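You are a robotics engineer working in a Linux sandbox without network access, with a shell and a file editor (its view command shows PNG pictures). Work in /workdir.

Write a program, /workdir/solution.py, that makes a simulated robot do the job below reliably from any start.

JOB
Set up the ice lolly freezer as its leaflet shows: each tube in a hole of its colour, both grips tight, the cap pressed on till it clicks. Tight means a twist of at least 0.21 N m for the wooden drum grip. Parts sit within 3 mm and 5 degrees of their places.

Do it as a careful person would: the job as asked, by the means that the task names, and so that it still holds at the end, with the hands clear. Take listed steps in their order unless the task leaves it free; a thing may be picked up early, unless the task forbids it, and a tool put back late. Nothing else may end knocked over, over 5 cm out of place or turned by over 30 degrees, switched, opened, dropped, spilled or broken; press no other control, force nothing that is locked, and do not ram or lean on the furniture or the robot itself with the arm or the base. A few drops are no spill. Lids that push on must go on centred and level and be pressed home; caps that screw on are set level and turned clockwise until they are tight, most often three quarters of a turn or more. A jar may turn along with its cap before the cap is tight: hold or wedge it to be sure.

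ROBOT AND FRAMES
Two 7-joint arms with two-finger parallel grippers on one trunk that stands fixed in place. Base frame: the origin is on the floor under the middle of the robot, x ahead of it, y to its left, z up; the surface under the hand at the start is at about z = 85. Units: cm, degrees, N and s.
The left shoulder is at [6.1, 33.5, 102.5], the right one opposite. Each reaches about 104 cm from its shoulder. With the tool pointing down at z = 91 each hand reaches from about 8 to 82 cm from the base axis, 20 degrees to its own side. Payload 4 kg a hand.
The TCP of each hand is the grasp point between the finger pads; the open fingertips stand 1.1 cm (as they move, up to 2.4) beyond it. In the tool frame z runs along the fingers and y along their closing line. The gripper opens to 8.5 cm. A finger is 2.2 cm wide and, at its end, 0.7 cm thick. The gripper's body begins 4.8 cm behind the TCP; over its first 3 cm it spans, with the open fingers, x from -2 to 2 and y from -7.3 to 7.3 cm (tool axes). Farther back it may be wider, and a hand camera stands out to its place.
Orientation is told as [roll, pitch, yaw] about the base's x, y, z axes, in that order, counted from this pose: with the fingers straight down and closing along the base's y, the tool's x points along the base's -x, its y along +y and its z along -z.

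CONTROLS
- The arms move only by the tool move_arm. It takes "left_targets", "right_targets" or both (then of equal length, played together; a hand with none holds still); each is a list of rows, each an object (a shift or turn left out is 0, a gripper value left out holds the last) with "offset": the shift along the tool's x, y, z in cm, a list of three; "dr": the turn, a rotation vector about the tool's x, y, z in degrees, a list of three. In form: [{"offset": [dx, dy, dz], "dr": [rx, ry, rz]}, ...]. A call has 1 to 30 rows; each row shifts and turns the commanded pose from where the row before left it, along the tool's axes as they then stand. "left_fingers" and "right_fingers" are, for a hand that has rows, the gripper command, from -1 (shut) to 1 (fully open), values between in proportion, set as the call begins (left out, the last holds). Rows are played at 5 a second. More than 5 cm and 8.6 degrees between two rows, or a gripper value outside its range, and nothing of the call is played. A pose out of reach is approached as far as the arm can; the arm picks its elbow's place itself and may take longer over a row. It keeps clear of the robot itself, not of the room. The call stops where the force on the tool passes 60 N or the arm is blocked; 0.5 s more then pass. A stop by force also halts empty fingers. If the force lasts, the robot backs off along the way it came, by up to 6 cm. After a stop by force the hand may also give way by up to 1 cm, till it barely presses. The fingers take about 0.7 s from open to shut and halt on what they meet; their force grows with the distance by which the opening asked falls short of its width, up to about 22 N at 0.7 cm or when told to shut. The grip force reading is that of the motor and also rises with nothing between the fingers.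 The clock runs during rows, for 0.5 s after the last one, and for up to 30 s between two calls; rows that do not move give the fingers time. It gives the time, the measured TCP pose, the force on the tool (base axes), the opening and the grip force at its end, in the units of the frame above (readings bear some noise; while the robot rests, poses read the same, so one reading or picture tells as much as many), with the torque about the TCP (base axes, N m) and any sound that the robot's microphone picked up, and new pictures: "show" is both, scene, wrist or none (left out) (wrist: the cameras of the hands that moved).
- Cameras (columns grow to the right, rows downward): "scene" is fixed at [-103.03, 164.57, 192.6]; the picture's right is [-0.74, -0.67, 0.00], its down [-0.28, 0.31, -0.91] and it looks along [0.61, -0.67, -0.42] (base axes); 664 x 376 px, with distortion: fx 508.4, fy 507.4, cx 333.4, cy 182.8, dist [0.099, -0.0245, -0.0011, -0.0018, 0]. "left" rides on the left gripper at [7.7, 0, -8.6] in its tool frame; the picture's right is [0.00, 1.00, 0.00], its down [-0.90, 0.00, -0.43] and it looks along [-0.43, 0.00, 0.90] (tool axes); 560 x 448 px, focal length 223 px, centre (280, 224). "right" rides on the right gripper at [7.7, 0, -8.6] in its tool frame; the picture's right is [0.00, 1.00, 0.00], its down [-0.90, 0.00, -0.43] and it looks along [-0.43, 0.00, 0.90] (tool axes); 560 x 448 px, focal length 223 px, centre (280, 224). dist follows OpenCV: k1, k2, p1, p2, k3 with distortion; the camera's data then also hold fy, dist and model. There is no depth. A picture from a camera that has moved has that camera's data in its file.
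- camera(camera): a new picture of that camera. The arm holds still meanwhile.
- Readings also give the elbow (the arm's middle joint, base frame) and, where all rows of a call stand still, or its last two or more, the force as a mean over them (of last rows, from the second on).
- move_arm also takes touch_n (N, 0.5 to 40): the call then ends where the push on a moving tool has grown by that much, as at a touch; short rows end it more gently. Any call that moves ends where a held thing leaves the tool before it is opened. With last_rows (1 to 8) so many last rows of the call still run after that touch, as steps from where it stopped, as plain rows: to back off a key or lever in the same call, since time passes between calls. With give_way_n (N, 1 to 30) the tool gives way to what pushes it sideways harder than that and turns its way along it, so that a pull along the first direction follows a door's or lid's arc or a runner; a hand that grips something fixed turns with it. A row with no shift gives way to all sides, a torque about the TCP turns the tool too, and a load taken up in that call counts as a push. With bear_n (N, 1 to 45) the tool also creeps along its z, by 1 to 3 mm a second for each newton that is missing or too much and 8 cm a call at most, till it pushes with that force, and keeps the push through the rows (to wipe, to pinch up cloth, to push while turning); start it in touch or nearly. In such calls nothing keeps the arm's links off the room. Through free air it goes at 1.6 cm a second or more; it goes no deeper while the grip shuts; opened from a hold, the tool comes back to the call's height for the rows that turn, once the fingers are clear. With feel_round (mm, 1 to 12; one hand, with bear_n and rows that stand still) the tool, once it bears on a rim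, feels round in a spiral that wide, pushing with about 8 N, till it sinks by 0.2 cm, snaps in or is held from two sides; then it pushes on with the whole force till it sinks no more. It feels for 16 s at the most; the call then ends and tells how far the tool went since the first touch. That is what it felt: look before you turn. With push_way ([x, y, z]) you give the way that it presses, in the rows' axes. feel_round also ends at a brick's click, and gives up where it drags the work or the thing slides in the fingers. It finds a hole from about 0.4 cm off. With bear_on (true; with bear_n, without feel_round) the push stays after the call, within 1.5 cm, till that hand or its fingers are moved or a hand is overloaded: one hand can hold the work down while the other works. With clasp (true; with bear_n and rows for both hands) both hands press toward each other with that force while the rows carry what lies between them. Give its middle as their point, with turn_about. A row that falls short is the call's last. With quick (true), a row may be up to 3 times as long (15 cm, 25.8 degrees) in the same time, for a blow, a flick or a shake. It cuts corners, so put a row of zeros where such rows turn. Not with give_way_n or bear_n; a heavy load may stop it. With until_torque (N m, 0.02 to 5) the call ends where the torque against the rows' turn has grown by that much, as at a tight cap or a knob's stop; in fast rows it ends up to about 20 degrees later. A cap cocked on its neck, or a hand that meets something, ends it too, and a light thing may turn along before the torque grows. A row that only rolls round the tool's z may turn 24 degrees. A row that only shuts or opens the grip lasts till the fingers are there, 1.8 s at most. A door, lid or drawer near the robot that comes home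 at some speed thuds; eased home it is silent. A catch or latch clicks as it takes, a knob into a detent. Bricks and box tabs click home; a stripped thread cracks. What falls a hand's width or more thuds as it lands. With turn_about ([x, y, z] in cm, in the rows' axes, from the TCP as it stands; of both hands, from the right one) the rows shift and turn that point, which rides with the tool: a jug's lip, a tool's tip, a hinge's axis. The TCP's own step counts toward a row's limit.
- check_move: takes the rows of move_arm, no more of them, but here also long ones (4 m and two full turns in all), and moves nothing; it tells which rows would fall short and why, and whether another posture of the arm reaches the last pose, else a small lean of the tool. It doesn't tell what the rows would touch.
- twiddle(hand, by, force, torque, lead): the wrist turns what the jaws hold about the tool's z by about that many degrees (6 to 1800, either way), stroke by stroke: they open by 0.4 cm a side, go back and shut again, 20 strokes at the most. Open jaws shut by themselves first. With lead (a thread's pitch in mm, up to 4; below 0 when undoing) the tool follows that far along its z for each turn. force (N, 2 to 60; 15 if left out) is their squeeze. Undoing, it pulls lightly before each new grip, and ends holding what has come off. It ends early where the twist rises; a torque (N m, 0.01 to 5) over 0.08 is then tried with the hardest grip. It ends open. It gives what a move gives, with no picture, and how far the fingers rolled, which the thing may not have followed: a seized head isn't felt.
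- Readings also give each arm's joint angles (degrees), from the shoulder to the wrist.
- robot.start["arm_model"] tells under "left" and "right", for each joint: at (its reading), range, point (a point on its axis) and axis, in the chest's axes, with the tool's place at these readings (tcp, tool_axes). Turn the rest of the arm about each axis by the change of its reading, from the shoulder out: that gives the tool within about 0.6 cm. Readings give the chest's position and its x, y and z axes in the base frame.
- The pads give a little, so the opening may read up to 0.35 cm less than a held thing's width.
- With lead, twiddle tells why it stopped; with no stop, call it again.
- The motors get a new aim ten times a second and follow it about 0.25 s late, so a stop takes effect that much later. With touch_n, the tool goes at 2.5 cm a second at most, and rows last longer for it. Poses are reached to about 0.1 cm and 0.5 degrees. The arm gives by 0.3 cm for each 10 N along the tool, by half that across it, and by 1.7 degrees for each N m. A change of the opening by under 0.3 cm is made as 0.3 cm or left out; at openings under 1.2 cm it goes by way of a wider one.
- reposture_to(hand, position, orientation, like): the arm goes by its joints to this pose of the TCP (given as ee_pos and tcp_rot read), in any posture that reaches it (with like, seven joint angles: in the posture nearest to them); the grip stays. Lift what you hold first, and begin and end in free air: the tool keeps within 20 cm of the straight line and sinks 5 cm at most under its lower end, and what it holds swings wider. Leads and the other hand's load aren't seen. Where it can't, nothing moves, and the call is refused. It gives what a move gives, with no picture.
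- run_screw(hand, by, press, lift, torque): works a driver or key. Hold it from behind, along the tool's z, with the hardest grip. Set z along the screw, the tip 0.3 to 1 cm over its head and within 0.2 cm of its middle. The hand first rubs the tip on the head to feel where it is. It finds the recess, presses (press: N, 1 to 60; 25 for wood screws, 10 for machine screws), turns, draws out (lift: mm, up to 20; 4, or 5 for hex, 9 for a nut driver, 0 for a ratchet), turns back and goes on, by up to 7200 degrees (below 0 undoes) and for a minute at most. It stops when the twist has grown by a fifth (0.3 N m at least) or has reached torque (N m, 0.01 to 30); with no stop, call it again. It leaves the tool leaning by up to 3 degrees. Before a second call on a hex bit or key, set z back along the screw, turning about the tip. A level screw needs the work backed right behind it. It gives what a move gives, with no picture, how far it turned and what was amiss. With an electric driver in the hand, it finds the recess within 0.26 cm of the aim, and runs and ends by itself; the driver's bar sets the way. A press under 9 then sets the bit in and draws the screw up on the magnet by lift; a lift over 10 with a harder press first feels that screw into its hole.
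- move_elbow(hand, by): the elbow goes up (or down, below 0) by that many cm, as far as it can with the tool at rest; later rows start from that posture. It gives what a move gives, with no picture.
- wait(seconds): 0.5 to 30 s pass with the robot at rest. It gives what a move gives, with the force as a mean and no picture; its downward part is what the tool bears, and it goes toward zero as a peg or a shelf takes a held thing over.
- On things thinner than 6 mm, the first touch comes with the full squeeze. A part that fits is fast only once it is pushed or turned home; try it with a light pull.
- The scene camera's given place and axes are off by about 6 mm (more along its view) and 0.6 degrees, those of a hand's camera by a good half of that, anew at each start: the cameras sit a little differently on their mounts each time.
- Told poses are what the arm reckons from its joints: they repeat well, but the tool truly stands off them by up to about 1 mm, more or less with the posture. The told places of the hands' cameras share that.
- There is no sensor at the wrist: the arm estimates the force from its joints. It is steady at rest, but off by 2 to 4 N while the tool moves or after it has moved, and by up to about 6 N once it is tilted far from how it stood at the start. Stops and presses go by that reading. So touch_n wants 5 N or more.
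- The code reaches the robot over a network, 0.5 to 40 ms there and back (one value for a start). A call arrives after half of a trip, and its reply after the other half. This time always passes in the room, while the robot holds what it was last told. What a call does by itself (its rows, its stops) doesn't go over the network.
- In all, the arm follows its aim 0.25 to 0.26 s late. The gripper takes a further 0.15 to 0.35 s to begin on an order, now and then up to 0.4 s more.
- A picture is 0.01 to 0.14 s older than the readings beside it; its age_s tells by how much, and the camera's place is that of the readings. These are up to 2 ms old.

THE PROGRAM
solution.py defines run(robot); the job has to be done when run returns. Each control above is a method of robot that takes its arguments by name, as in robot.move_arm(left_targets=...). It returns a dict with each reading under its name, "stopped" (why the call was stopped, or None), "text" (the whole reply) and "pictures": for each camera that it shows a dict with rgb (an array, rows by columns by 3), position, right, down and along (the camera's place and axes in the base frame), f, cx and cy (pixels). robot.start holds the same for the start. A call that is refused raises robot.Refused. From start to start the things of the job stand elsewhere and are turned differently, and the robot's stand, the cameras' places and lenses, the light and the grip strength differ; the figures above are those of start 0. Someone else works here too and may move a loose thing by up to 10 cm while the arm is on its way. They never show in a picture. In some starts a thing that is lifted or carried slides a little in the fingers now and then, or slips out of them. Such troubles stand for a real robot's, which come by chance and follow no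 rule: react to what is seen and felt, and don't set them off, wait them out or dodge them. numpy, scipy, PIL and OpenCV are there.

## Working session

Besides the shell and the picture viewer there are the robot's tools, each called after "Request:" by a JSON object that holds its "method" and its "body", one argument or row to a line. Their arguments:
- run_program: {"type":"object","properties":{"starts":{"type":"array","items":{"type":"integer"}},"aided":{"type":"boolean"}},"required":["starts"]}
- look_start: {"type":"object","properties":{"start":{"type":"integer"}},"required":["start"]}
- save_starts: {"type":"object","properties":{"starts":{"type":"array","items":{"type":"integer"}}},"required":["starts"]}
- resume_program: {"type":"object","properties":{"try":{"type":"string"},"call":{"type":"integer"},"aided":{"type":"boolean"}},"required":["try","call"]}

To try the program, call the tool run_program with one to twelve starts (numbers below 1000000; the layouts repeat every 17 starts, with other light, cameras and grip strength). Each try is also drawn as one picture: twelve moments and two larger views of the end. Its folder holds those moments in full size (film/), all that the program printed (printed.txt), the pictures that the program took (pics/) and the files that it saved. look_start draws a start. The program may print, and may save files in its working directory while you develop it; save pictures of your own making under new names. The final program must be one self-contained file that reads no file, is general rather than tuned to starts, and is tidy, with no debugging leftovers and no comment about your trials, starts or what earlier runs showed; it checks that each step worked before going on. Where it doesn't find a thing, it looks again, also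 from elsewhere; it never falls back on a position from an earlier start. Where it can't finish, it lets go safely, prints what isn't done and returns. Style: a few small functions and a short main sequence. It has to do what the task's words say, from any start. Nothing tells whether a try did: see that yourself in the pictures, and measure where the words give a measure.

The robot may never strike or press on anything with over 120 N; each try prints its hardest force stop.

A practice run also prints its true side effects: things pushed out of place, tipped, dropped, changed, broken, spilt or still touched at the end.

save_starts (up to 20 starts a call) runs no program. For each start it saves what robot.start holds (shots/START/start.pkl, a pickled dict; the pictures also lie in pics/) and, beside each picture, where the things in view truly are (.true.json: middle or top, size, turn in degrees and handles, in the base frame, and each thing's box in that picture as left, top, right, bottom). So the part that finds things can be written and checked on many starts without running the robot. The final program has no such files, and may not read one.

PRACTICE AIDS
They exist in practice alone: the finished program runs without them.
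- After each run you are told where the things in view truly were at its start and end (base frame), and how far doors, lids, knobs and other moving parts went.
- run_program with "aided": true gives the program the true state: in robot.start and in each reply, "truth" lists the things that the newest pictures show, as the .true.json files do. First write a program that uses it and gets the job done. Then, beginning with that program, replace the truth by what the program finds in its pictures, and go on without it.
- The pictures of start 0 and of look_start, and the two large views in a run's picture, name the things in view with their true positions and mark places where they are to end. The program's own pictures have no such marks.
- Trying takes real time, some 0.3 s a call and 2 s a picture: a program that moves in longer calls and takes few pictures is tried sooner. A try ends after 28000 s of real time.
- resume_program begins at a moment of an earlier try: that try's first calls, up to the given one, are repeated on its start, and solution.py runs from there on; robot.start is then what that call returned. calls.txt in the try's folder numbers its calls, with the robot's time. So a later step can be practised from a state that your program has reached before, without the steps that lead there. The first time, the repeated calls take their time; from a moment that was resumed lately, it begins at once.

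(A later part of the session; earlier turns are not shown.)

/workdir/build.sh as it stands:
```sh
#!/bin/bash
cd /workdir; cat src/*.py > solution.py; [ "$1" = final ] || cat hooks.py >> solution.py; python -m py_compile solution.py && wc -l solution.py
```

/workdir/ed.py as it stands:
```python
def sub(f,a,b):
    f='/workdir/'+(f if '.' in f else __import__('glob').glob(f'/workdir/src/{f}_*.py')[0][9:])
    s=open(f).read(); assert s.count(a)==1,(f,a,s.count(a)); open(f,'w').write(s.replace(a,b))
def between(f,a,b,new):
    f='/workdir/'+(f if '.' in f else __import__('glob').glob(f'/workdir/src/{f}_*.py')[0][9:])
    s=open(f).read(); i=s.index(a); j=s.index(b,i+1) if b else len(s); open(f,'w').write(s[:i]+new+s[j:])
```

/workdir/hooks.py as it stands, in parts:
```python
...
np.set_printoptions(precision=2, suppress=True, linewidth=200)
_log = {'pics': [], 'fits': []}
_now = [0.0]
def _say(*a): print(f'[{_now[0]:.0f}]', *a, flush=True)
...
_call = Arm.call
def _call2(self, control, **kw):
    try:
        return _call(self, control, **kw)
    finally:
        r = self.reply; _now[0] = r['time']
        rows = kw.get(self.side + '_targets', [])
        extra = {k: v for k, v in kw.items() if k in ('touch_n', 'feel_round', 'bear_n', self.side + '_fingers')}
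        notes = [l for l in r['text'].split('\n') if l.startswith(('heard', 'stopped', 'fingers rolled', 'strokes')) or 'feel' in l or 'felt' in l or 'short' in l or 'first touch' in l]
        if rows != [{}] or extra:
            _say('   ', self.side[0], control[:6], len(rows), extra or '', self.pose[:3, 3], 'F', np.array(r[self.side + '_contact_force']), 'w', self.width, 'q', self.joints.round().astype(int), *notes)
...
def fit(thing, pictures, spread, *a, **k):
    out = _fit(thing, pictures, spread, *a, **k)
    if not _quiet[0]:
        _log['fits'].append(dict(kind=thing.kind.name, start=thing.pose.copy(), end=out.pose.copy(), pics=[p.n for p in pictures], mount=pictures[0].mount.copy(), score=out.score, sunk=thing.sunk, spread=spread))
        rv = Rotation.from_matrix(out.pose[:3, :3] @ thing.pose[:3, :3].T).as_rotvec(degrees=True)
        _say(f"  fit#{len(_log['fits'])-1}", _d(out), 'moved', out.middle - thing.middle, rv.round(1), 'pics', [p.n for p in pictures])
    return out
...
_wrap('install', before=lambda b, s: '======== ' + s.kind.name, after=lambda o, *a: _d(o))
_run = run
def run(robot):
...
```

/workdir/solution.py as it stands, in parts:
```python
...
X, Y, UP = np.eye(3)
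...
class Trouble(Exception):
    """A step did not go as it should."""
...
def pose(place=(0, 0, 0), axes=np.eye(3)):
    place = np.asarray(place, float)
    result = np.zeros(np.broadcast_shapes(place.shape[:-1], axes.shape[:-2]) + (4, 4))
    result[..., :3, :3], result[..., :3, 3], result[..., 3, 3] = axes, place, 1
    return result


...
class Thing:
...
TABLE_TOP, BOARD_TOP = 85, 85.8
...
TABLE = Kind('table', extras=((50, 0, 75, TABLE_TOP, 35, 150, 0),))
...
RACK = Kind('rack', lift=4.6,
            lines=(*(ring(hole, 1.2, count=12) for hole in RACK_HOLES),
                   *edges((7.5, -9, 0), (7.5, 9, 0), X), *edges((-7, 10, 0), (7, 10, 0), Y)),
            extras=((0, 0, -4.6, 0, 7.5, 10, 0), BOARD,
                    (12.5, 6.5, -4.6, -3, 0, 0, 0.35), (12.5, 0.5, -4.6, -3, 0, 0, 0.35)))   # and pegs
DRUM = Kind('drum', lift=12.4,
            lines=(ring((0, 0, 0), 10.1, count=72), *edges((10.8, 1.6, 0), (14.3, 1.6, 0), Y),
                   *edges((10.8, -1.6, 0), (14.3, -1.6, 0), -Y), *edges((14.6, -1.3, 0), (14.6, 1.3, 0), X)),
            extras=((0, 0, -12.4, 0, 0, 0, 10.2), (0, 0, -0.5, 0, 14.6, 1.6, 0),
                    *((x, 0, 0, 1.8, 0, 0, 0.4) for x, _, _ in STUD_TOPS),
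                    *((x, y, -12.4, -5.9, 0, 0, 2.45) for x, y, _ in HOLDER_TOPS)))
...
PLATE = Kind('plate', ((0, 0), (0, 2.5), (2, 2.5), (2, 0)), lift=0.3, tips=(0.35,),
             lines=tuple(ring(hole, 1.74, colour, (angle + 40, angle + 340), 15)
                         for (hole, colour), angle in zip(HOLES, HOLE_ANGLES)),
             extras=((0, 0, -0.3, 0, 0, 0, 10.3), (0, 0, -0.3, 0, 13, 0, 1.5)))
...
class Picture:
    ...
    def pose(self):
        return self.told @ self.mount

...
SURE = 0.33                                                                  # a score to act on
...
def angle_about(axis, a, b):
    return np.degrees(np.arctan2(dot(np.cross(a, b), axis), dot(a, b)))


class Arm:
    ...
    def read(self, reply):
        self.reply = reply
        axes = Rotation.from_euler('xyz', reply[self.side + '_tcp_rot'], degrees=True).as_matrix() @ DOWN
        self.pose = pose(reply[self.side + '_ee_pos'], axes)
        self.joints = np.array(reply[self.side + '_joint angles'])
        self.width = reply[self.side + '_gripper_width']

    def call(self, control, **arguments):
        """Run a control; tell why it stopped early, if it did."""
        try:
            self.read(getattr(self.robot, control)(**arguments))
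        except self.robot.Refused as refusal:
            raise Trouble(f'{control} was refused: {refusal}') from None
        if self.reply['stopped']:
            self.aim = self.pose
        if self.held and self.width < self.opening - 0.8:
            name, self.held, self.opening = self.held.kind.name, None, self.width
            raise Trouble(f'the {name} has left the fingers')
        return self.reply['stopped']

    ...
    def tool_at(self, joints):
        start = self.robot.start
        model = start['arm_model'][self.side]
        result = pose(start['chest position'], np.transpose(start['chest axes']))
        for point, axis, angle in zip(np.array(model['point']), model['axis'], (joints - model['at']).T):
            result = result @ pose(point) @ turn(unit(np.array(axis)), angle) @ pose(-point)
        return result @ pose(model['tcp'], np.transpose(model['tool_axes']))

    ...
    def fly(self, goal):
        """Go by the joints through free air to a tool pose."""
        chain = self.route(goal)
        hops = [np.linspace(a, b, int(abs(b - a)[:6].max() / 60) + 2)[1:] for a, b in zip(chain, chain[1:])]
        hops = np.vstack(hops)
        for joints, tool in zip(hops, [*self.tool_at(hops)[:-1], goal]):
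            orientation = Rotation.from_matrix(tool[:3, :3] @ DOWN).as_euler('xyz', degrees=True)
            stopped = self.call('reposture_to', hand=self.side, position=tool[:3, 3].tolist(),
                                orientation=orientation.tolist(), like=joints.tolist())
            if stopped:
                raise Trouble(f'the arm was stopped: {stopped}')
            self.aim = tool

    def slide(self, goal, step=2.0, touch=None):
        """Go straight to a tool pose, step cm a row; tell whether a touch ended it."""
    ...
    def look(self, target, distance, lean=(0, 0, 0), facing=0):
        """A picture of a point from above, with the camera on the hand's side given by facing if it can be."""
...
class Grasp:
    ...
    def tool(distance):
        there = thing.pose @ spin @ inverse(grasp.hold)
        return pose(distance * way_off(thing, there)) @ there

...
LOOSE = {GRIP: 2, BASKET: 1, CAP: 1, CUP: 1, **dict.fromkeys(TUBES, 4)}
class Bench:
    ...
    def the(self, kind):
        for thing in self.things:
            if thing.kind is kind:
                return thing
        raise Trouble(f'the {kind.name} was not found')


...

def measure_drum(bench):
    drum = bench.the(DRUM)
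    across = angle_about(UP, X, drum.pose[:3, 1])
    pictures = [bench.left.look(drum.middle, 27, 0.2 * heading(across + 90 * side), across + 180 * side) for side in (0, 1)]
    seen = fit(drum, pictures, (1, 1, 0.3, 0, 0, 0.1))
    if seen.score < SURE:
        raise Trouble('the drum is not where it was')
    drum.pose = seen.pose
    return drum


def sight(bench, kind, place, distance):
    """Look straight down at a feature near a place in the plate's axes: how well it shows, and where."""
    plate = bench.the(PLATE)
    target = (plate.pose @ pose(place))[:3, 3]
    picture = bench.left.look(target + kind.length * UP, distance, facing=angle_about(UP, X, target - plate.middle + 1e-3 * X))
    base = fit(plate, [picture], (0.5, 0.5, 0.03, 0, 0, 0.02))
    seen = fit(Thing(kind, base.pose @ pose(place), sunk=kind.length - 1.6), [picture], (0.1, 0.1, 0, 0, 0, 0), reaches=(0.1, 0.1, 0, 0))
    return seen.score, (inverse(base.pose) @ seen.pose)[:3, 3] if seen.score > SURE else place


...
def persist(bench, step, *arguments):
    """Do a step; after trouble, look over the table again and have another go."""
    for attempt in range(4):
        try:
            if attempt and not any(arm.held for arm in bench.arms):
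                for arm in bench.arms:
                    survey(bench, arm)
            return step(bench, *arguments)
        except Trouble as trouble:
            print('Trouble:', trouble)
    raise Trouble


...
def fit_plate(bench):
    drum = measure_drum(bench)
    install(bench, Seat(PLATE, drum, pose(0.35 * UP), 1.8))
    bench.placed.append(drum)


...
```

View /workdir/runs/015_start0/film.png

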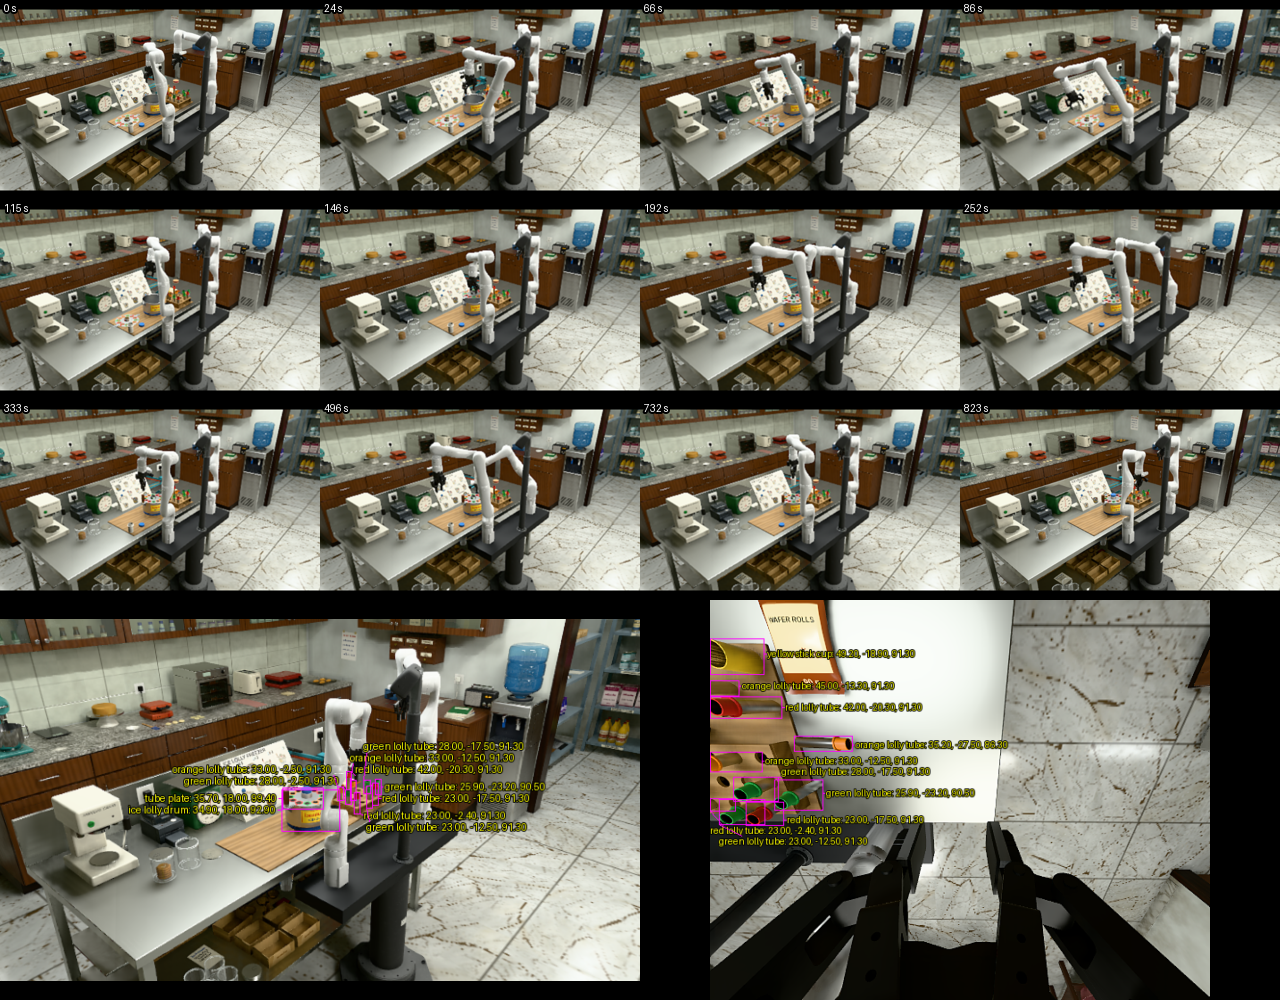

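```bash
cd /workdir && python - <<'EOF'
from ed import *
between('f','def measure_drum(','def sight(','''def measure_drum(bench):
    drum = bench.the(DRUM)
    drum.pose[2, 3] = BOARD_TOP + DRUM.lift
    out = angle_about(UP, X, drum.middle - bench.left.shoulder)
    pictures = [bench.left.look(drum.middle, 27, facing=out + facing) for facing in (0, 90, 180, -90)]
    seen = fit(drum, pictures, (1, 1, 0.03, 0, 0, 0.1), reaches=(0.7, 0.5, 0.3, 0.2, 0.1, 0, 0))
    if seen.score < 1.5 * SURE:
        raise Trouble('the drum is not where it was')
    drum.pose = seen.pose
    return drum


''')
sub('f',"pose(0.35 * UP), 1.8","pose(0.4 * UP), 1.8")
sub('d','''            stopped = self.call('reposture_to', hand=self.side, position=tool[:3, 3].tolist(),
                                orientation=orientation.tolist(), like=joints.tolist())
            if stopped:
                raise Trouble(f'the arm was stopped: {stopped}')
            self.aim = tool
''','''            try:
                if stopped := self.call('reposture_to', hand=self.side, position=tool[:3, 3].tolist(),
                                        orientation=orientation.tolist(), like=joints.tolist()):
                    raise Trouble(f'the arm was stopped: {stopped}')
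                self.aim = tool
            except self.robot.Refused:
                for between in self.tool_at(np.linspace(self.joints, joints, 5)[1:-1]):
                    self.slide(between, 3)
                self.slide(tool, 3)
''')
sub('d','''        try:
            self.read(getattr(self.robot, control)(**arguments))
        except self.robot.Refused as refusal:
            raise Trouble(f'{control} was refused: {refusal}') from None
''','''        self.read(getattr(self.robot, control)(**arguments))
''')
sub('f',"        except Trouble as trouble:","        except (Trouble, bench.left.robot.Refused) as trouble:")
sub('hooks.py',"""        return _call(self, control, **kw)
""","""        return _call(self, control, **kw)
    except self.robot.Refused as e:
        _say('REFUSED', e, {k: np.round(v, 1) for k, v in kw.items() if k in ('position', 'orientation', 'like')}, self.other.pose[:3, 3]); raise
""")
between('hooks.py','_run = run',None,'''_KINDS = {k.name: k for k in [*LOOSE, DRUM, PLATE, RACK, TABLE]}
_persist = persist; _steps = []; RESUME = None; STOP_AFTER = 999
def _save(b):
    ix = lambda ts: [b.things.index(t) for t in ts if t in b.things]
    return dict(time=_now[0], things=[(t.kind.name, t.pose.copy(), t.score, t.sunk) for t in b.things], placed=ix(b.placed), surveys=b.surveys,
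                arms=[(a.mount.copy(), a.aim.copy(), a.opening, ix(a.found)) for a in b.arms])
def persist(bench, step, *a):
    n = len(_steps)
    if RESUME and n < len(RESUME):
        if n == 0:
            c = RESUME[-1]; bench.things[:] = [Thing(_KINDS[k], p, s, u) for k, p, s, u in c['things']]
            bench.placed[:] = [bench.things[i] for i in c['placed']]; bench.surveys = c['surveys']; _now[0] = c['time']
            for arm, (m, aim, o, f) in zip(bench.arms, c['arms']): arm.mount[:] = m; arm.aim, arm.opening, arm.found = aim, o, [bench.things[i] for i in f]
        _steps.append(RESUME[n]); r = RESUME[n]['result']
        return None if r is None else bench.placed[r]
    if n >= STOP_AFTER: raise KeyboardInterrupt
    t0 = _now[0]
    out = _persist(bench, step, *a)
    _steps.append(dict(_save(bench), result=bench.placed.index(out) if out in bench.placed else None))
    _say('STEP', n, step.__name__, f'done in {_now[0] - t0:.0f}')
    _pk.dump(_steps, open('steps.pkl', 'wb'))
    return out
_run = run
def run(robot):
    if RESUME: robot.start = dict(START, **{k: v for k, v in robot.start.items()})
    try: _run(robot)
    except KeyboardInterrupt: pass
    except Exception: print(_tb.format_exc()[-700:])
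    _pk.dump(_log, open('log.pkl', 'wb'))
    print('\\n'.join(['.' * 79] * 0) + ' ' * 3000, '\\nEND', _now[0])
''')
sub('hooks.py',"_log = {'pics': [], 'fits': []}","_log = {'pics': [], 'fits': []}; START = {}")
EOF
cat > resume.py <<'EOF'
"""python resume.py RUN STEP [STOP]: build a solution.py that goes on after that step of the run"""
import sys,pickle,base64,subprocess,zlib
run,k=sys.argv[1],int(sys.argv[2])
steps=pickle.load(open(f'runs/{run}/steps.pkl','rb'))[:k+1]
steps=[dict(result=s['result']) for s in steps[:-1]]+steps[-1:] if 0 else steps
st=pickle.load(open(f"shots/{int(run.split('start')[1])%17}/start.pkl",'rb'))
start={k:st[k] for k in ('arm_model','chest position','chest axes')}
subprocess.run('./build.sh')
with open('solution.py','a') as f:
    f.write(f"import base64, zlib\nRESUME, START = _pk.loads(zlib.decompress(base64.b64decode({base64.b64encode(zlib.compress(pickle.dumps((steps,start))))!r})))\n")
    if len(sys.argv)>3: f.write(f"STOP_AFTER = {sys.argv[3]}\n")
t=steps[-1]['time']
print('time',t,[l.strip() for l in open(f'runs/{run}/calls.txt') if l[0].isdigit() and abs(float(l.split()[1])-t)<0.06])
EOF
cat > lg.sh <<'EOF'
#!/bin/bash
# lg.sh RUN [pattern]: the main lines of a run's log
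grep -v '^ *$' /workdir/runs/$1/printed.txt | grep -E "${2:-Trouble|REFUSED|STEP|Error|feel|left the|END}" | cut -c1-${W:-200}
EOF
chmod +x lg.sh; export OMP_NUM_THREADS=1; python fake.py 4; ./build.sh
```

```text
4 l r:gri~-90/0.5 l:gri0/0.4 r:gri~-90/0.7 l:gri0/0.4 l l l l l l l l l r:gre~-90/0.7 l:gre0/0.1 l l l r l cpu 12 calls 383 travel 11041
1193 solution.py
```

Request:
{"method": "run_program", "body": {
  "starts": [0,1,4,9]
}}

```text
start 0: the program ran to its end; ended at 1534 s after 703 calls; force stops 0; side effects: lolly sticks is still touched; picture: runs/016_start0/film.png
truly, at the start (base frame, cm): ice lolly drum middle [34.9, 18.0, 92.9], turned -90.0 degrees; tube plate middle [40.5, 46.0, 86.9], turned -90.0 degrees; red lolly tube middle [23.0, -2.5, 91.3], turned -90.0 degrees; green lolly tube middle [28.0, -2.5, 91.3], turned -90.0 degrees; orange lolly tube middle [33.0, -2.5, 91.3], turned -90.0 degrees; orange lolly tube middle [45.0, -13.3, 91.3], turned -94.0 degrees; green lolly tube middle [25.9, -23.2, 90.5], turned -41.0 degrees; red lolly tube middle [38.0, -4.2, 91.3], turned -137.0 degrees; red lolly tube middle [42.0, -20.3, 91.3], turned -124.0 degrees; green lolly tube middle [23.0, -12.5, 91.3], turned 73.0 degrees; orange lolly tube middle [33.0, -12.5, 91.3], turned -90.0 degrees; orange lolly tube middle [35.2, -27.5, 86.3], turned 179.0 degrees; green lolly tube middle [28.0, -17.5, 91.3], turned -90.0 degrees; red lolly tube middle [23.0, -17.5, 91.3], turned -90.0 degrees; salt basket middle [24.7, 55.9, 89.6], turned -176.0 degrees; yellow stick cup middle [49.2, -18.9, 91.3], turned 37.0 degrees
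truly, at the end (base frame, cm): ice lolly drum middle [34.9, 18.0, 92.9], turned -90.0 degrees; tube plate middle [35.5, 18.0, 99.4], turned 90.0 degrees; red lolly tube middle [37.3, 10.8, 95.6], turned -29.0 degrees; green lolly tube middle [40.8, 12.9, 95.6], turned 115.0 degrees; orange lolly tube middle [42.6, 16.2, 95.6], turned 106.0 degrees; orange lolly tube middle [28.3, 19.9, 95.6], turned -49.0 degrees; green lolly tube middle [30.4, 12.9, 95.6], turned 31.0 degrees; red lolly tube middle [37.3, 25.2, 95.6], turned 1.0 degrees; red lolly tube middle [33.5, 25.2, 95.6], turned -92.0 degrees; green lolly tube middle [40.7, 23.1, 95.6], turned -124.0 degrees; orange lolly tube middle [42.6, 19.8, 95.6], turned -9.0 degrees; orange lolly tube middle [28.5, 16.2, 95.6], turned -104.0 degrees; green lolly tube middle [30.3, 23.2, 95.6], turned -138.0 degrees; red lolly tube middle [33.7, 11.0, 95.6], turned -49.0 degrees; salt basket middle [35.5, 18.0, 98.4], turned -115.0 degrees; yellow stick cup middle [26.7, 9.2, 101.6], turned -57.0 degrees
                                                                                                                                                                                                                                                                                                                                                                                                                                                                                                                                                                                                                                                                                                                                                                                                                                                                                                                                                                                                                                                                                                                                                                                                                                                                                                                                                                               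                                                                                                                                                                                                                                                                                                                                                                                                                                                                                                                                                                                                                                                                                                                                                                                                                                                                                                                                                                                                                                                                                                                                                                                                         
END 1534.4

start 1: the program ran to its end; ended at 558 s after 228 calls; force stops 0; side effects: lolly grip1 is still touched; picture: runs/016_start1/film.png
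truly, at the start (base frame, cm): ice lolly drum middle [38.3, 20.5, 92.9], turned 14.0 degrees; tube plate middle [40.3, 50.6, 86.9], turned -89.0 degrees; red lolly tube middle [23.4, 1.8, 91.3], turned -89.0 degrees; green lolly tube middle [28.4, 1.9, 91.3], turned -89.0 degrees; orange lolly tube middle [33.4, 2.0, 91.3], turned -89.0 degrees; orange lolly tube middle [33.5, -3.0, 91.3], turned -89.0 degrees; green lolly tube middle [28.5, -3.1, 91.3], turned -89.0 degrees; red lolly tube middle [49.5, -10.4, 91.3], turned 75.0 degrees; red lolly tube middle [23.6, -8.2, 91.3], turned -89.0 degrees; green lolly tube middle [28.6, -8.1, 91.3], turned -89.0 degrees; orange lolly tube middle [26.9, -23.1, 86.3], turned -10.0 degrees; orange lolly tube middle [33.6, -13.0, 91.3], turned -89.0 degrees; green lolly tube middle [49.6, -15.7, 91.3], turned 168.0 degrees; red lolly tube middle [23.6, -13.2, 91.3], turned -89.0 degrees; salt basket middle [21.4, 67.8, 87.2], turned -6.0 degrees; yellow stick cup middle [41.6, -12.4, 91.3], turned -89.0 degrees
truly, at the end (base frame, cm): ice lolly drum middle [38.3, 20.5, 92.9], turned 15.0 degrees; tube plate middle [38.2, 21.2, 99.4], turned 15.0 degrees; red lolly tube middle [23.4, 1.8, 91.3], turned -89.0 degrees; green lolly tube middle [28.4, 1.9, 91.3], turned -89.0 degrees; orange lolly tube middle [33.4, 2.0, 91.3], turned -89.0 degrees; orange lolly tube middle [33.5, -3.0, 91.3], turned -89.0 degrees; green lolly tube middle [28.5, -3.1, 91.3], turned -89.0 degrees; red lolly tube middle [49.5, -10.4, 91.3], turned 75.0 degrees; red lolly tube middle [23.6, -8.2, 91.3], turned -89.0 degrees; green lolly tube middle [28.6, -8.1, 91.3], turned -89.0 degrees; orange lolly tube middle [26.9, -23.1, 86.3],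 turned -10.0 degrees; orange lolly tube middle [33.6, -13.0, 91.3], turned -89.0 degrees; green lolly tube middle [49.6, -15.7, 91.3], turned 168.0 degrees; red lolly tube middle [23.6, -13.2, 91.3], turned -89.0 degrees; salt basket middle [21.4, 67.8, 87.2], turned -6.0 degrees; yellow stick cup middle [41.6, -12.4, 91.3], turned -89.0 degrees
                                                                                                                                                                                                                                                                                                                                                                                                                                                                                                                                                                                                                                                                                                                                                                                                                                                                                                                                                                                                                                                                                                                                                                                                                                                                                                                                                                                                                                                                                                                                                                                                                                                                                                                                                                                                                                                                                                                                                                                                                                                                                                                                   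                                                                                                                                                                                                                                                                                                                                                                                                                                                      
END 558.3

start 4: the program ran to its end; ended at 1228 s after 566 calls; force stops 0; side effects: lolly tube green3 is still touched; picture: runs/016_start4/film.png
truly, at the start (base frame, cm): ice lolly drum middle [34.9, 18.0, 92.9], turned -90.0 degrees; tube plate middle [40.5, 46.0, 86.9], turned -90.0 degrees; red lolly tube middle [38.4, -20.1, 91.3], turned -170.0 degrees; green lolly tube middle [28.0, -2.5, 91.3], turned -90.0 degrees; orange lolly tube middle [33.0, -2.5, 91.3], turned -90.0 degrees; orange lolly tube middle [33.0, -7.5, 91.3], turned -90.0 degrees; green lolly tube middle [39.3, -7.6, 91.3], turned 80.0 degrees; red lolly tube middle [23.0, -7.5, 91.3], turned -90.0 degrees; red lolly tube middle [23.0, -12.5, 91.3], turned -90.0 degrees; green lolly tube middle [28.0, -12.5, 91.3], turned -90.0 degrees; orange lolly tube middle [33.0, -12.5, 91.3], turned -90.0 degrees; orange lolly tube middle [48.6, -18.1, 91.3], turned 12.0 degrees; green lolly tube middle [30.7, -26.7, 86.3], turned -137.0 degrees; red lolly tube middle [23.0, -17.5, 91.3], turned -90.0 degrees; salt basket middle [23.7, 50.0, 89.6], turned -90.0 degrees; yellow stick cup middle [38.9, -13.9, 91.3], turned -41.0 degrees
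truly, at the end (base frame, cm): ice lolly drum middle [34.9, 18.0, 92.9], turned -90.0 degrees; tube plate middle [35.5, 17.9, 99.4], turned 90.0 degrees; red lolly tube middle [33.8, 10.7, 95.6], turned -124.0 degrees; green lolly tube middle [40.6, 12.6, 95.6], turned -79.0 degrees; orange lolly tube middle [33.0, -2.5, 91.3], turned -90.0 degrees; orange lolly tube middle [33.0, -7.5, 91.3], turned -90.0 degrees; green lolly tube middle [30.3, 22.9, 95.6], turned 43.0 degrees; red lolly tube middle [33.5, 24.9, 95.6], turned -83.0 degrees; green lolly tube middle [40.8, 23.0, 95.6], turned 79.0 degrees; orange lolly tube middle [33.0, -12.5, 91.3], turned -90.0 degrees; orange lolly tube middle [48.6, -18.1, 91.3], turned 12.0 degrees; green lolly tube middle [34.8, 11.6, 112.0], turned -19.0 degrees; red lolly tube middle [37.5, 24.9, 95.6], turned -89.0 degrees; salt basket middle [35.5, 17.8, 98.4], turned -32.0 degrees; yellow stick cup middle [38.9, -13.9, 91.3], turned -41.0 degrees; wooden drum grip middle [35.5, 31.0, 102.5], turned 55.0 degrees
                                                                                                                                                                                                                                                                                                                                                                                                                                                                                                                                                                                                                                                                                                                                                                                                                                                                                                                                                                                                                                                                                                                                                                                                                                                                                                                                                                           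                                                                                                                                                                                                                                                                                                                                                                                                                                                                                                                                                                                                                                                                                                                                                                                                                                                                                                                                                                                                                                                                                                                                                                                                             
END 1228.2

start 9: the program ran to its end; ended at 379 s after 199 calls; force stops 0; side effects: lolly grip0 is still touched; picture: runs/016_start9/film.png
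truly, at the start (base frame, cm): ice lolly drum middle [34.9, 28.0, 92.9], turned -90.0 degrees; tube plate middle [40.5, 56.0, 86.9], turned -90.0 degrees; red lolly tube middle [23.0, 7.5, 91.3], turned -90.0 degrees; green lolly tube middle [37.6, -1.9, 91.3], turned -90.0 degrees; orange lolly tube middle [33.0, 7.5, 91.3], turned -90.0 degrees; orange lolly tube middle [33.0, 2.5, 91.3], turned -90.0 degrees; green lolly tube middle [28.0, 2.5, 91.3], turned -90.0 degrees; red lolly tube middle [46.0, -11.0, 91.3], turned -167.0 degrees; red lolly tube middle [47.4, -4.2, 91.3], turned -20.0 degrees; green lolly tube middle [28.0, -2.5, 91.3], turned -90.0 degrees; orange lolly tube middle [38.9, 2.8, 91.3], turned 159.0 degrees; orange lolly tube middle [38.7, -17.5, 86.3], turned -16.0 degrees; green lolly tube middle [28.0, -7.5, 91.3], turned -90.0 degrees; red lolly tube middle [27.5, -13.2, 90.5], turned -61.0 degrees; salt basket middle [20.7, 66.8, 89.6], turned -95.0 degrees; yellow stick cup middle [41.0, -7.0, 91.3], turned -90.0 degrees
truly, at the end (base frame, cm): ice lolly drum middle [34.9, 28.0, 92.9], turned -90.0 degrees; tube plate middle [35.5, 28.0, 99.4], turned 90.0 degrees; red lolly tube middle [23.0, 7.5, 91.3], turned -90.0 degrees; green lolly tube middle [37.6, -1.9, 91.3], turned -90.0 degrees; orange lolly tube middle [33.0, 7.5, 91.3], turned -90.0 degrees; orange lolly tube middle [33.0, 2.5, 91.3], turned -90.0 degrees; green lolly tube middle [28.0, 2.5, 91.3], turned -90.0 degrees; red lolly tube middle [46.0, -11.0, 91.3], turned -167.0 degrees; red lolly tube middle [47.4, -4.2, 91.3], turned -20.0 degrees; green lolly tube middle [28.0, -2.5, 91.3], turned -90.0 degrees; orange lolly tube middle [38.9, 2.8, 91.3], turned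 159.0 degrees; orange lolly tube middle [38.7, -17.5, 86.3], turned -16.0 degrees; green lolly tube middle [28.0, -7.5, 91.3], turned -90.0 degrees; red lolly tube middle [27.5, -13.2, 90.5], turned -61.0 degrees; yellow stick cup middle [41.0, -7.0, 91.3], turned -90.0 degrees; wooden drum grip middle [35.8, 40.9, 106.8], turned 86.0 degrees
                                                                                                                                                                                                                                                                                                                                                                                                                                                                                                                                                                                                                                                                                                                                                                                                                                                                                                                                                                                                                                                                                                                                                                                                                                                                                                                                                                                                                                                                                                                                                                                                                                                                                                                                                                                                                                                                                                                                                                                                                                                                                                                                      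                                                                                                                                                                                                                                                                                                                                                                                                                                                   
END 378.6
```

```bash
cd /workdir; for s in 0 1 4 9; do echo == $s; ./lg.sh 016_start$s 'Trouble:|REFUSED|feel|left the|END' | cut -c1-230; ./lg.sh 016_start$s STEP | awk '{printf "%s:%s ", $3, $NF}'; echo; done
```

```text
== 0
Trouble: the plate is not where it was
[1415]     r move_a 2 {'bear_n': 7, 'feel_round': 4} [ 25.91   8.29 100.35] F [ 3.3 -2.2 10.7] w 3.7 q [ 67  11  -3 106  12  45 -29] the right tool went since the first touch: [-0.53, -0.62, 0.13]
Trouble: the cup does not go in
[1470]     r move_a 2 {'bear_n': 7, 'feel_round': 4} [ 25.85   8.31 100.25] F [ 2.8 -2.1  9.1] w 3.7 q [ 67  11  -3 107  12  44 -30] the right tool went since the first touch: [-0.6, -0.61, 0.12]
Trouble: the cup does not go in
[1531]     r move_a 2 {'bear_n': 7, 'feel_round': 4} [ 26.37   8.45 100.08] F [-2.   8.6  8.9] w 3.7 q [ 63  10  -5 108  11  41 -26] the right tool went since the first touch: [-0.02, -0.45, 0.04]
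Trouble: the cup does not go in
END 1534.4
0:94 1:72 2:119 3:51 4:140 5:72 6:129 7:52 8:55 9:9 10:34 11:37 12:42 13:39 14:46 15:42 16:36 17:36 18:43 19:39 20:35 21:83 
== 1
[338]     l move_a 2 {'bear_n': 7, 'feel_round': 4} [ 50.71  24.39 106.34] F [-0.4 -0.1  1.8] w 2.71 q [  9  20  -2  79   0  81 126] the left tool went since the first touch: [-0.1, -0.02, -0.91] stop
Trouble: the plate is not where it was
Trouble: the plate is not where it was
Trouble: the plate is not where it was
Trouble: the plate is not where it was
END 558.3
0:95 1:77 2:120 3:51 4:131 
== 4
[327] REFUSED it found no way there; nothing moved {'position': array([ 38. ,  -1.8, 117.9]), 'orientation': array([ -0.2, -45.1,  90.1]), 'like': array([ 17. ,   3. ,   0. ,  95.6, -45.4,  71.8, -95.
[360] REFUSED it found no way there; nothing moved {'position': array([ 35.6,  31.1, 110.2]), 'orientation': array([-0.1,  0. , 59.8]), 'like': array([  4.6,  -2.2,   0. ,  98.3,  -0.1,  83.8, 115.5])
[1103] REFUSED it found no way there; nothing moved {'position': array([ 38. ,  -1. , 118.9]), 'orientation': array([ -0.1, -45. ,  90.2]), 'like': array([ 18.3,   3.3,   0. ,  93.4, -44.8,  72.4, -98
[1160]     l move_a 2 {'bear_n': 7, 'feel_round': 4} [ 30.49  12.96 108.53] F [-2.6  1.8  0.1] w 2.36 q [ 26  -5 -16 104   3  72 -27] the left tool went since the first touch: [0.16, 0.23, -1.55] stop
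Trouble: the green tube does not go in
[1174]     l move_a 2 {'bear_n': 7, 'feel_round': 4} [ 30.21  12.8  108.32] F [-4.5  1.5  1.6] w 2.36 q [ 26  -5 -16 105   2  72 -26] the left tool went since the first touch: [-0.09, 0.03, -1.26] sto
Trouble: the green tube does not go in
[1202]     l move_a 2 {'bear_n': 7, 'feel_round': 4} [ 29.99  12.54 104.31] F [-3.3  0.6  5.4] w 2.16 q [ 25   2 -15 106   0  72 -28] the left tool went since the first touch: [-0.35, -0.24, -0.35]
Trouble: the green tube does not go in
[1225]     l move_a 2 {'bear_n': 7, 'feel_round': 4} [ 30.03  13.48 102.74] F [-2.8  3.   1.4] w 2.08 q [ 25   0 -16 110   2  66 -30] the left tool went since the first touch: [-0.27, 0.76, -1.31] sto
Trouble: the green tube does not go in
END 1228.2
0:94 1:72 2:119 3:95 4:139 5:71 6:131 7:53 8:42 9:10 10:39 11:35 12:34 13:36 14:39 15:36 16:38 
== 9
Trouble: the plate is not where it was
Trouble: the plate is not where it was
Trouble: the plate is not where it was
Trouble: the plate is not where it was
END 378.6
0:96 1:74 2:118 
```

```bash
cd /workdir && echo == 9; W=175 ./lg.sh 016_start9 . | grep -v repost | awk '/^\[(2[89][0-9]|3[0-9][0-9])\]/' | grep -v '^   ' | sed -n '3,50p'; echo == 1;  W=215 ./lg.sh 016_start1 . | grep -v repost | awk '/^\[(29[0-9]|3[0-4][0-9]|4[7-9][0-9]|5[0-9][0-9])\]/' | grep -E 'fit|sight|lower|feel|twid|hold' | head -40
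```

```text
== 9
[304]   fit#21 plate [35.41 28.03 99.63] ax[-0. -0.  1.] s0.79 moved [-0.14 -0.04  0.  ] [-0.  0.  0.] pics [41]
[304]   fit#22 stud [ 35.5   41.03 100.04] ax[-0. -0.  1.] s0.45 moved [-0.02  0.    0.  ] [0. 0. 0.] pics [41]
[304] sight -> 0.45 [-13.    -0.02   1.4 ] (0.1s)
[304] install ======== grip
[304] plan -> right grip [50.06 19.05 87.24] ax[-0.61  0.79 -0.01] s0.56 lean 120.0 foot [-2.25  0.    0.46] spin 180 (1.0s)
[314]     r move_a 1 {'right_fingers': -0.12188235294117644} [ 34.98 -56.   120.  ] F [-0.6 -3.6  1. ] w 3.74 q [-34   9   5  69  -1 103  40]
[319]   fit#23 grip [50.1  19.02 87.13] ax[-0.61  0.79 -0.01] s0.46 moved [ 0.04 -0.02 -0.11] [-0.1 -0.1 -0.1] pics [42]
[321]     r move_a 5  [52.65 15.76 92.18] F [ 2.4 -1.9 -0.7] w 3.74 q [ 32  59  -3  40 -27  84  98]
[321]   fit#24 grip [50.13 19.   87.07] ax[-0.62  0.78 -0.02] s0.40 moved [ 0.03 -0.02 -0.06] [-0.1 -0.1  0.6] pics [42, 43]
[324]     r move_a 9 {'touch_n': 8} [51.5  17.29 88.63] F [ 0.6 -4.8  0. ] w 3.74 q [ 34  60  -3  44 -27  79  99]
[325]     r move_a 1 {'right_fingers': -1.0} [51.5  17.28 88.61] F [ 0.3 -5.1 -0.2] w 2.74 q [ 34  60  -3  44 -27  79  99]
[327]     r move_a 7  [55.26 12.49 99.47] F [-0.2 -2.2 -1.4] w 2.74 q [ 29  60  -4  25 -26  98  94]
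[332] check_hold lean 120.1 foot [-2.26  0.    0.43]
[332]   fit#25 grip [ 38.06   0.08 117.99] ax[0.02 0.87 0.49] s0.45 moved [ 0.08  0.11 -0.  ] [-0.4  1.  -0.6] pics [44]
[332]   fit#26 grip [ 38.07   0.01 117.94] ax[0.01 0.79 0.62] s0.49 moved [ 0.09  0.05 -0.17] [-0.9  0.7 -0.4] pics [44]
[332]   fit#27 grip [ 38.09   0.06 117.96] ax[0.01 0.84 0.54] s0.51 moved [ 0.1   0.09 -0.22] [-0.9  0.3 -0.1] pics [44]
[332] check_hold -> lean 117.0 foot [-2.35  0.08  0.71] (0.1s)
[332] plan -> left grip [ 38.09   0.06 117.96] ax[0.01 0.84 0.54] s0.00 lean 0.0 foot [-0.   0.   7.2] spin -90 (0.2s)
[334]     l move_a 1 {'left_fingers': -0.08235294117647063} [ 35.    55.98 120.01] F [1.4 0.9 1.4] w 3.89 q [-35   8   5  69  -1 103  40]
[338]   fit#28 grip [ 37.97   0.11 118.05] ax[-0.    0.85  0.52] s0.52 moved [-0.11  0.05  0.09] [-1.7 -0.3  0.5] pics [45]
[340]     l move_a 5  [ 37.9    6.23 121.77] F [-0.9  0.   0.6] w 3.89 q [-13   2 -14 100 -59  83  10]
[340]   fit#29 grip [ 38.01   0.2  118.1 ] ax[-0.01  0.86  0.52] s0.48 moved [0.04 0.09 0.05] [-0.2 -0.2  0.3] pics [45, 46]
[343]     l move_a 8 {'touch_n': 8} [ 37.92   2.92 119.73] F [-1.7  0.1 -0.2] w 3.89 q [-10   3 -17 104 -61  75  11]
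[344]     l move_a 1 {'left_fingers': -1.0} [ 37.92   2.92 119.76] F [-1.5 -0.8  0.1] w 2.74 q [-10   3 -17 104 -61  75  11]
[345]     r move_a 1 {'right_fingers': -0.09647058823529409} [ 37.99  -2.71 118.17] F [ 1.7 -3.  -0.7] w 3.85 q [  6   4   0 107 -63  75 105]
[346]     r move_a 5  [ 37.97  -7.25 125.97] F [ 1.8 -2.3  0. ] w 3.85 q [  1   1   4  95 -60  89  96]
[360] check_hold lean 0.0 foot [0.05 0.   7.16]
[360]   fit#30 grip [ 35.59  41.12 107.09] ax[-0.01  0.01  1.  ] s0.24 moved [-0.03  0.02  0.07] [-0.6 -0.6  0.1] pics [47]
[360]   fit#31 grip [ 35.7   41.   106.04] ax[-0.06  0.06  1.  ] s0.26 moved [-0.07  0.06  0.01] [-0.6 -0.5 -0.1] pics [47]
[360]   fit#32 grip [ 35.76  40.94 105.73] ax[-0.07  0.07  1.  ] s0.26 moved [-0.01 -0.    0.21] [-1.  -1.   0.1] pics [47]
[360] check_hold -> lean 0.0 foot [0.05 0.   7.16] (0.1s)
[360]   fit#33 plate [35.55 28.06 99.62] ax[-0. -0.  1.] s0.00 moved [0. 0. 0.] [0. 0. 0.] pics [47]
[363]   fit#34 plate [35.44 28.03 99.63] ax[-0. -0.  1.] s0.78 moved [-0.11 -0.03  0.  ] [-0.  0.  0.] pics [48]
[363]   fit#35 stud [ 35.49  41.02 100.04] ax[-0. -0.  1.] s0.46 moved [-0.06 -0.01  0.  ] [0. 0. 0.] pics [48]
[363] sight -> 0.46 [-12.99  -0.06   1.4 ] (0.1s)
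[363] install ======== grip
[366] check_hold lean 0.0 foot [0.05 0.   7.16]
[366]   fit#36 grip [ 35.54  41.08 107.03] ax[-0.01  0.01  1.  ] s0.31 moved [-0.02  0.03  0.03] [-0.7 -0.7  0. ] pics [49]
[366]   fit#37 grip [ 35.54  41.08 107.03] ax[-0.01  0.01  1.  ] s0.31 moved [-0.02  0.03  0.03] [-0.7 -0.7  0. ] pics [49]
[366]   fit#38 grip [ 35.67  40.93 105.92] ax[-0.06  0.06  1.  ] s0.29 moved [-0.04  0.04 -0.08] [-0.6 -0.5 -0.3] pics [49]
[366] check_hold -> lean 1.0 foot [0.02 0.01 7.14] (0.1s)
[366]   fit#39 plate [35.55 28.06 99.62] ax[-0. -0.  1.] s0.00 moved [0. 0. 0.] [0. 0. 0.] pics [49]
[369]   fit#40 plate [35.42 28.02 99.63] ax[-0. -0.  1.] s0.76 moved [-0.14 -0.04  0.  ] [-0.  0. -0.] pics [50]
[369]   fit#41 stud [ 35.48  41.   100.04] ax[-0. -0.  1.] s0.47 moved [-0.04 -0.02  0.  ] [0. 0. 0.] pics [50]
[369] sight -> 0.47 [-12.98  -0.04   1.4 ] (0.1s)
[369] install ======== grip
[372] check_hold lean 1.0 foot [0.02 0.01 7.14]
[372]   fit#42 grip [ 35.58  41.05 107.06] ax[-0.01  0.01  1.  ] s0.29 moved [-0.02  0.01  0.07] [-0.3 -0.4  0.1] pics [51]
== 1
[308]   fit#21 plate [38.15 21.3  99.64] ax[-0. -0.  1.] s0.86 moved [-0.07  0.21  0.01] [-0. -0. -0.] pics [41]
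[308]   fit#22 stud [ 50.79  24.36 100.05] ax[-0. -0.  1.] s0.41 moved [ 0.02 -0.07  0.  ] [0. 0. 0.] pics [41]
[308] sight -> 0.41 [-13.     0.07   1.4 ] (0.1s)
[319]   fit#23 grip [40.92  1.53 89.78] ax[0. 0. 1.] s0.49 moved [-0.17 -0.2   0.  ] [0.  0.  1.5] pics [42]
[322]   fit#24 grip [40.92  1.51 89.85] ax[0. 0. 1.] s0.45 moved [-0.01 -0.02  0.08] [0.  0.  1.8] pics [42, 43]
[330] check_hold lean 0.3 foot [-0.02  0.    7.18]
[330]   fit#25 grip [ 50.89  24.07 107.03] ax[-0.01 -0.01  1.  ] s0.33 moved [ 0.01 -0.06  0.02] [ 0.3 -0.5  0.4] pics [44]
[330]   fit#26 grip [ 50.89  24.07 107.03] ax[-0.01 -0.01  1.  ] s0.33 moved [ 0.01 -0.06  0.02] [ 0.3 -0.5  0.4] pics [44]
[330]   fit#27 grip [ 51.1   24.29 105.5 ] ax[-0.07 -0.08  0.99] s0.28 moved [ 0.06  0.01 -0.02] [ 1.3 -1.3  0.9] pics [44]
[330] check_hold -> lean 0.9 foot [-0.03 -0.05  7.16] (0.1s)
[330]   fit#28 plate [38.2  21.22 99.63] ax[-0. -0.  1.] s0.80 moved [-0.02  0.14  0.  ] [-0.   0.   0.1] pics [44]
[334] lower -> short 0.93 aside [-0.03  0.04] (0.0s)
[338]     l move_a 2 {'bear_n': 7, 'feel_round': 4} [ 50.71  24.39 106.34] F [-0.4 -0.1  1.8] w 2.71 q [  9  20  -2  79   0  81 126] the left tool went since the first touch: [-0.1, -0.02, -0.91] stopped in row 2 (l
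[339] lower -> short 0.03 aside [-0.14  0.  ] (0.0s)
[344]   fit#29 grip [ 50.78  24.34 103.05] ax[-0. -0.  1.] s0.56 moved [-0.05  0.04 -0.07] [-0.  -0.   0.1] pics [45, 46]
[473]     l twiddl 0  [ 50.69  24.38 106.08] F [-0.4 -0.6  0.7] w 4.12 q [-19  26 -48  79  20  83 117] fingers rolled: 522.0 strokes: 5 stopped: the twist at the wrist rose to the torque asked for
[478]   fit#30 plate [38.2  21.06 99.63] ax[-0. -0.  1.] s0.79 moved [-0.02 -0.03  0.01] [-0.   0.   0.3] pics [47]
[478]   fit#31 stud [ 25.59  17.81 100.02] ax[-0. -0.  1.] s0.52 moved [-0.01 -0.04  0.  ] [0. 0. 0.] pics [47]
[478] sight -> 0.52 [13.02  0.04  1.4 ] (0.1s)
[498]   fit#32 grip [45.64 -4.87 87.14] ax[0.1  1.   0.01] s0.49 moved [ 0.06 -0.09 -0.09] [-0.2  0.   0.5] pics [48]
[500]   fit#33 grip [45.69 -4.87 87.12] ax[0.08 1.   0.01] s0.37 moved [ 0.05 -0.   -0.02] [-0.   0.   1.2] pics [48, 49]
[510] check_hold lean -75.2 foot [2.52 0.   2.15]
[510]   fit#34 grip [ 38.12  -0.13 118.04] ax[0.02 0.61 0.79] s0.45 moved [ 0.1  -0.1   0.02] [-0.   0.7 -0.8] pics [50]
[510]   fit#35 grip [ 38.12  -0.13 118.04] ax[0.02 0.61 0.79] s0.45 moved [ 0.1  -0.1   0.02] [-0.   0.7 -0.8] pics [50]
[510]   fit#36 grip [ 38.1   -0.08 117.85] ax[0.03 0.52 0.85] s0.40 moved [ 0.08 -0.05  0.01] [ 1.8  1.1 -1.3] pics [50]
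[510] check_hold -> lean -75.2 foot [ 2.59 -0.03  2.07] (0.1s)
[516]   fit#37 grip [ 38.08   0.01 117.89] ax[0.01 0.62 0.79] s0.39 moved [-0.05  0.14 -0.14] [-0.7 -0.1  0.2] pics [51]
[518]   fit#38 grip [ 38.08   0.01 117.87] ax[0.02 0.62 0.79] s0.37 moved [ 0.    0.   -0.02] [ 0.1  0.2 -0.2] pics [51, 52]
[540] check_hold lean 0.3 foot [0.01 0.   7.87]
[540]   fit#39 grip [ 25.61  17.83 106.91] ax[ 0.01 -0.    1.  ] s0.45 moved [-0.01 -0.06 -0.07] [-0.2  0.5  0.4] pics [53]
[540]   fit#40 grip [ 25.61  17.83 106.91] ax[ 0.01 -0.    1.  ] s0.45 moved [-0.01 -0.06 -0.07] [-0.2  0.5  0.4] pics [53]
[540]   fit#41 grip [ 25.64  17.84 106.87] ax[0.01 0.   1.  ] s0.45 moved [ 0.02 -0.04  0.19] [-0.3  0.7  0.3] pics [53]
[540] check_hold -> lean -0.2 foot [ 0.08 -0.04  7.94] (0.1s)
[540]   fit#42 plate [38.22 21.08 99.63] ax[-0. -0.  1.] s0.00 moved [0. 0. 0.] [0. 0. 0.] pics [53]
[544]   fit#43 plate [38.22 21.06 99.63] ax[-0. -0.  1.] s0.72 moved [ 0.   -0.02  0.01] [-0.   0.   0.3] pics [54]
[544]   fit#44 stud [ 25.61  17.81 100.02] ax[-0. -0.  1.] s0.53 moved [-0.02 -0.05  0.  ] [0. 0. 0.] pics [54]
[544] sight -> 0.53 [13.03  0.04  1.4 ] (0.1s)
[546] check_hold lean -0.2 foot [ 0.08 -0.04  7.94]
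[546]   fit#45 grip [ 25.57  17.88 107.  ] ax[ 0.01 -0.    1.  ] s0.47 moved [0.03 0.01 0.  ] [0.  0.2 0.1] pics [55]
[546]   fit#46 grip [ 25.57  17.88 107.  ] ax[ 0.01 -0.    1.  ] s0.47 moved [0.03 0.01 0.  ] [0.  0.2 0.1] pics [55]
```

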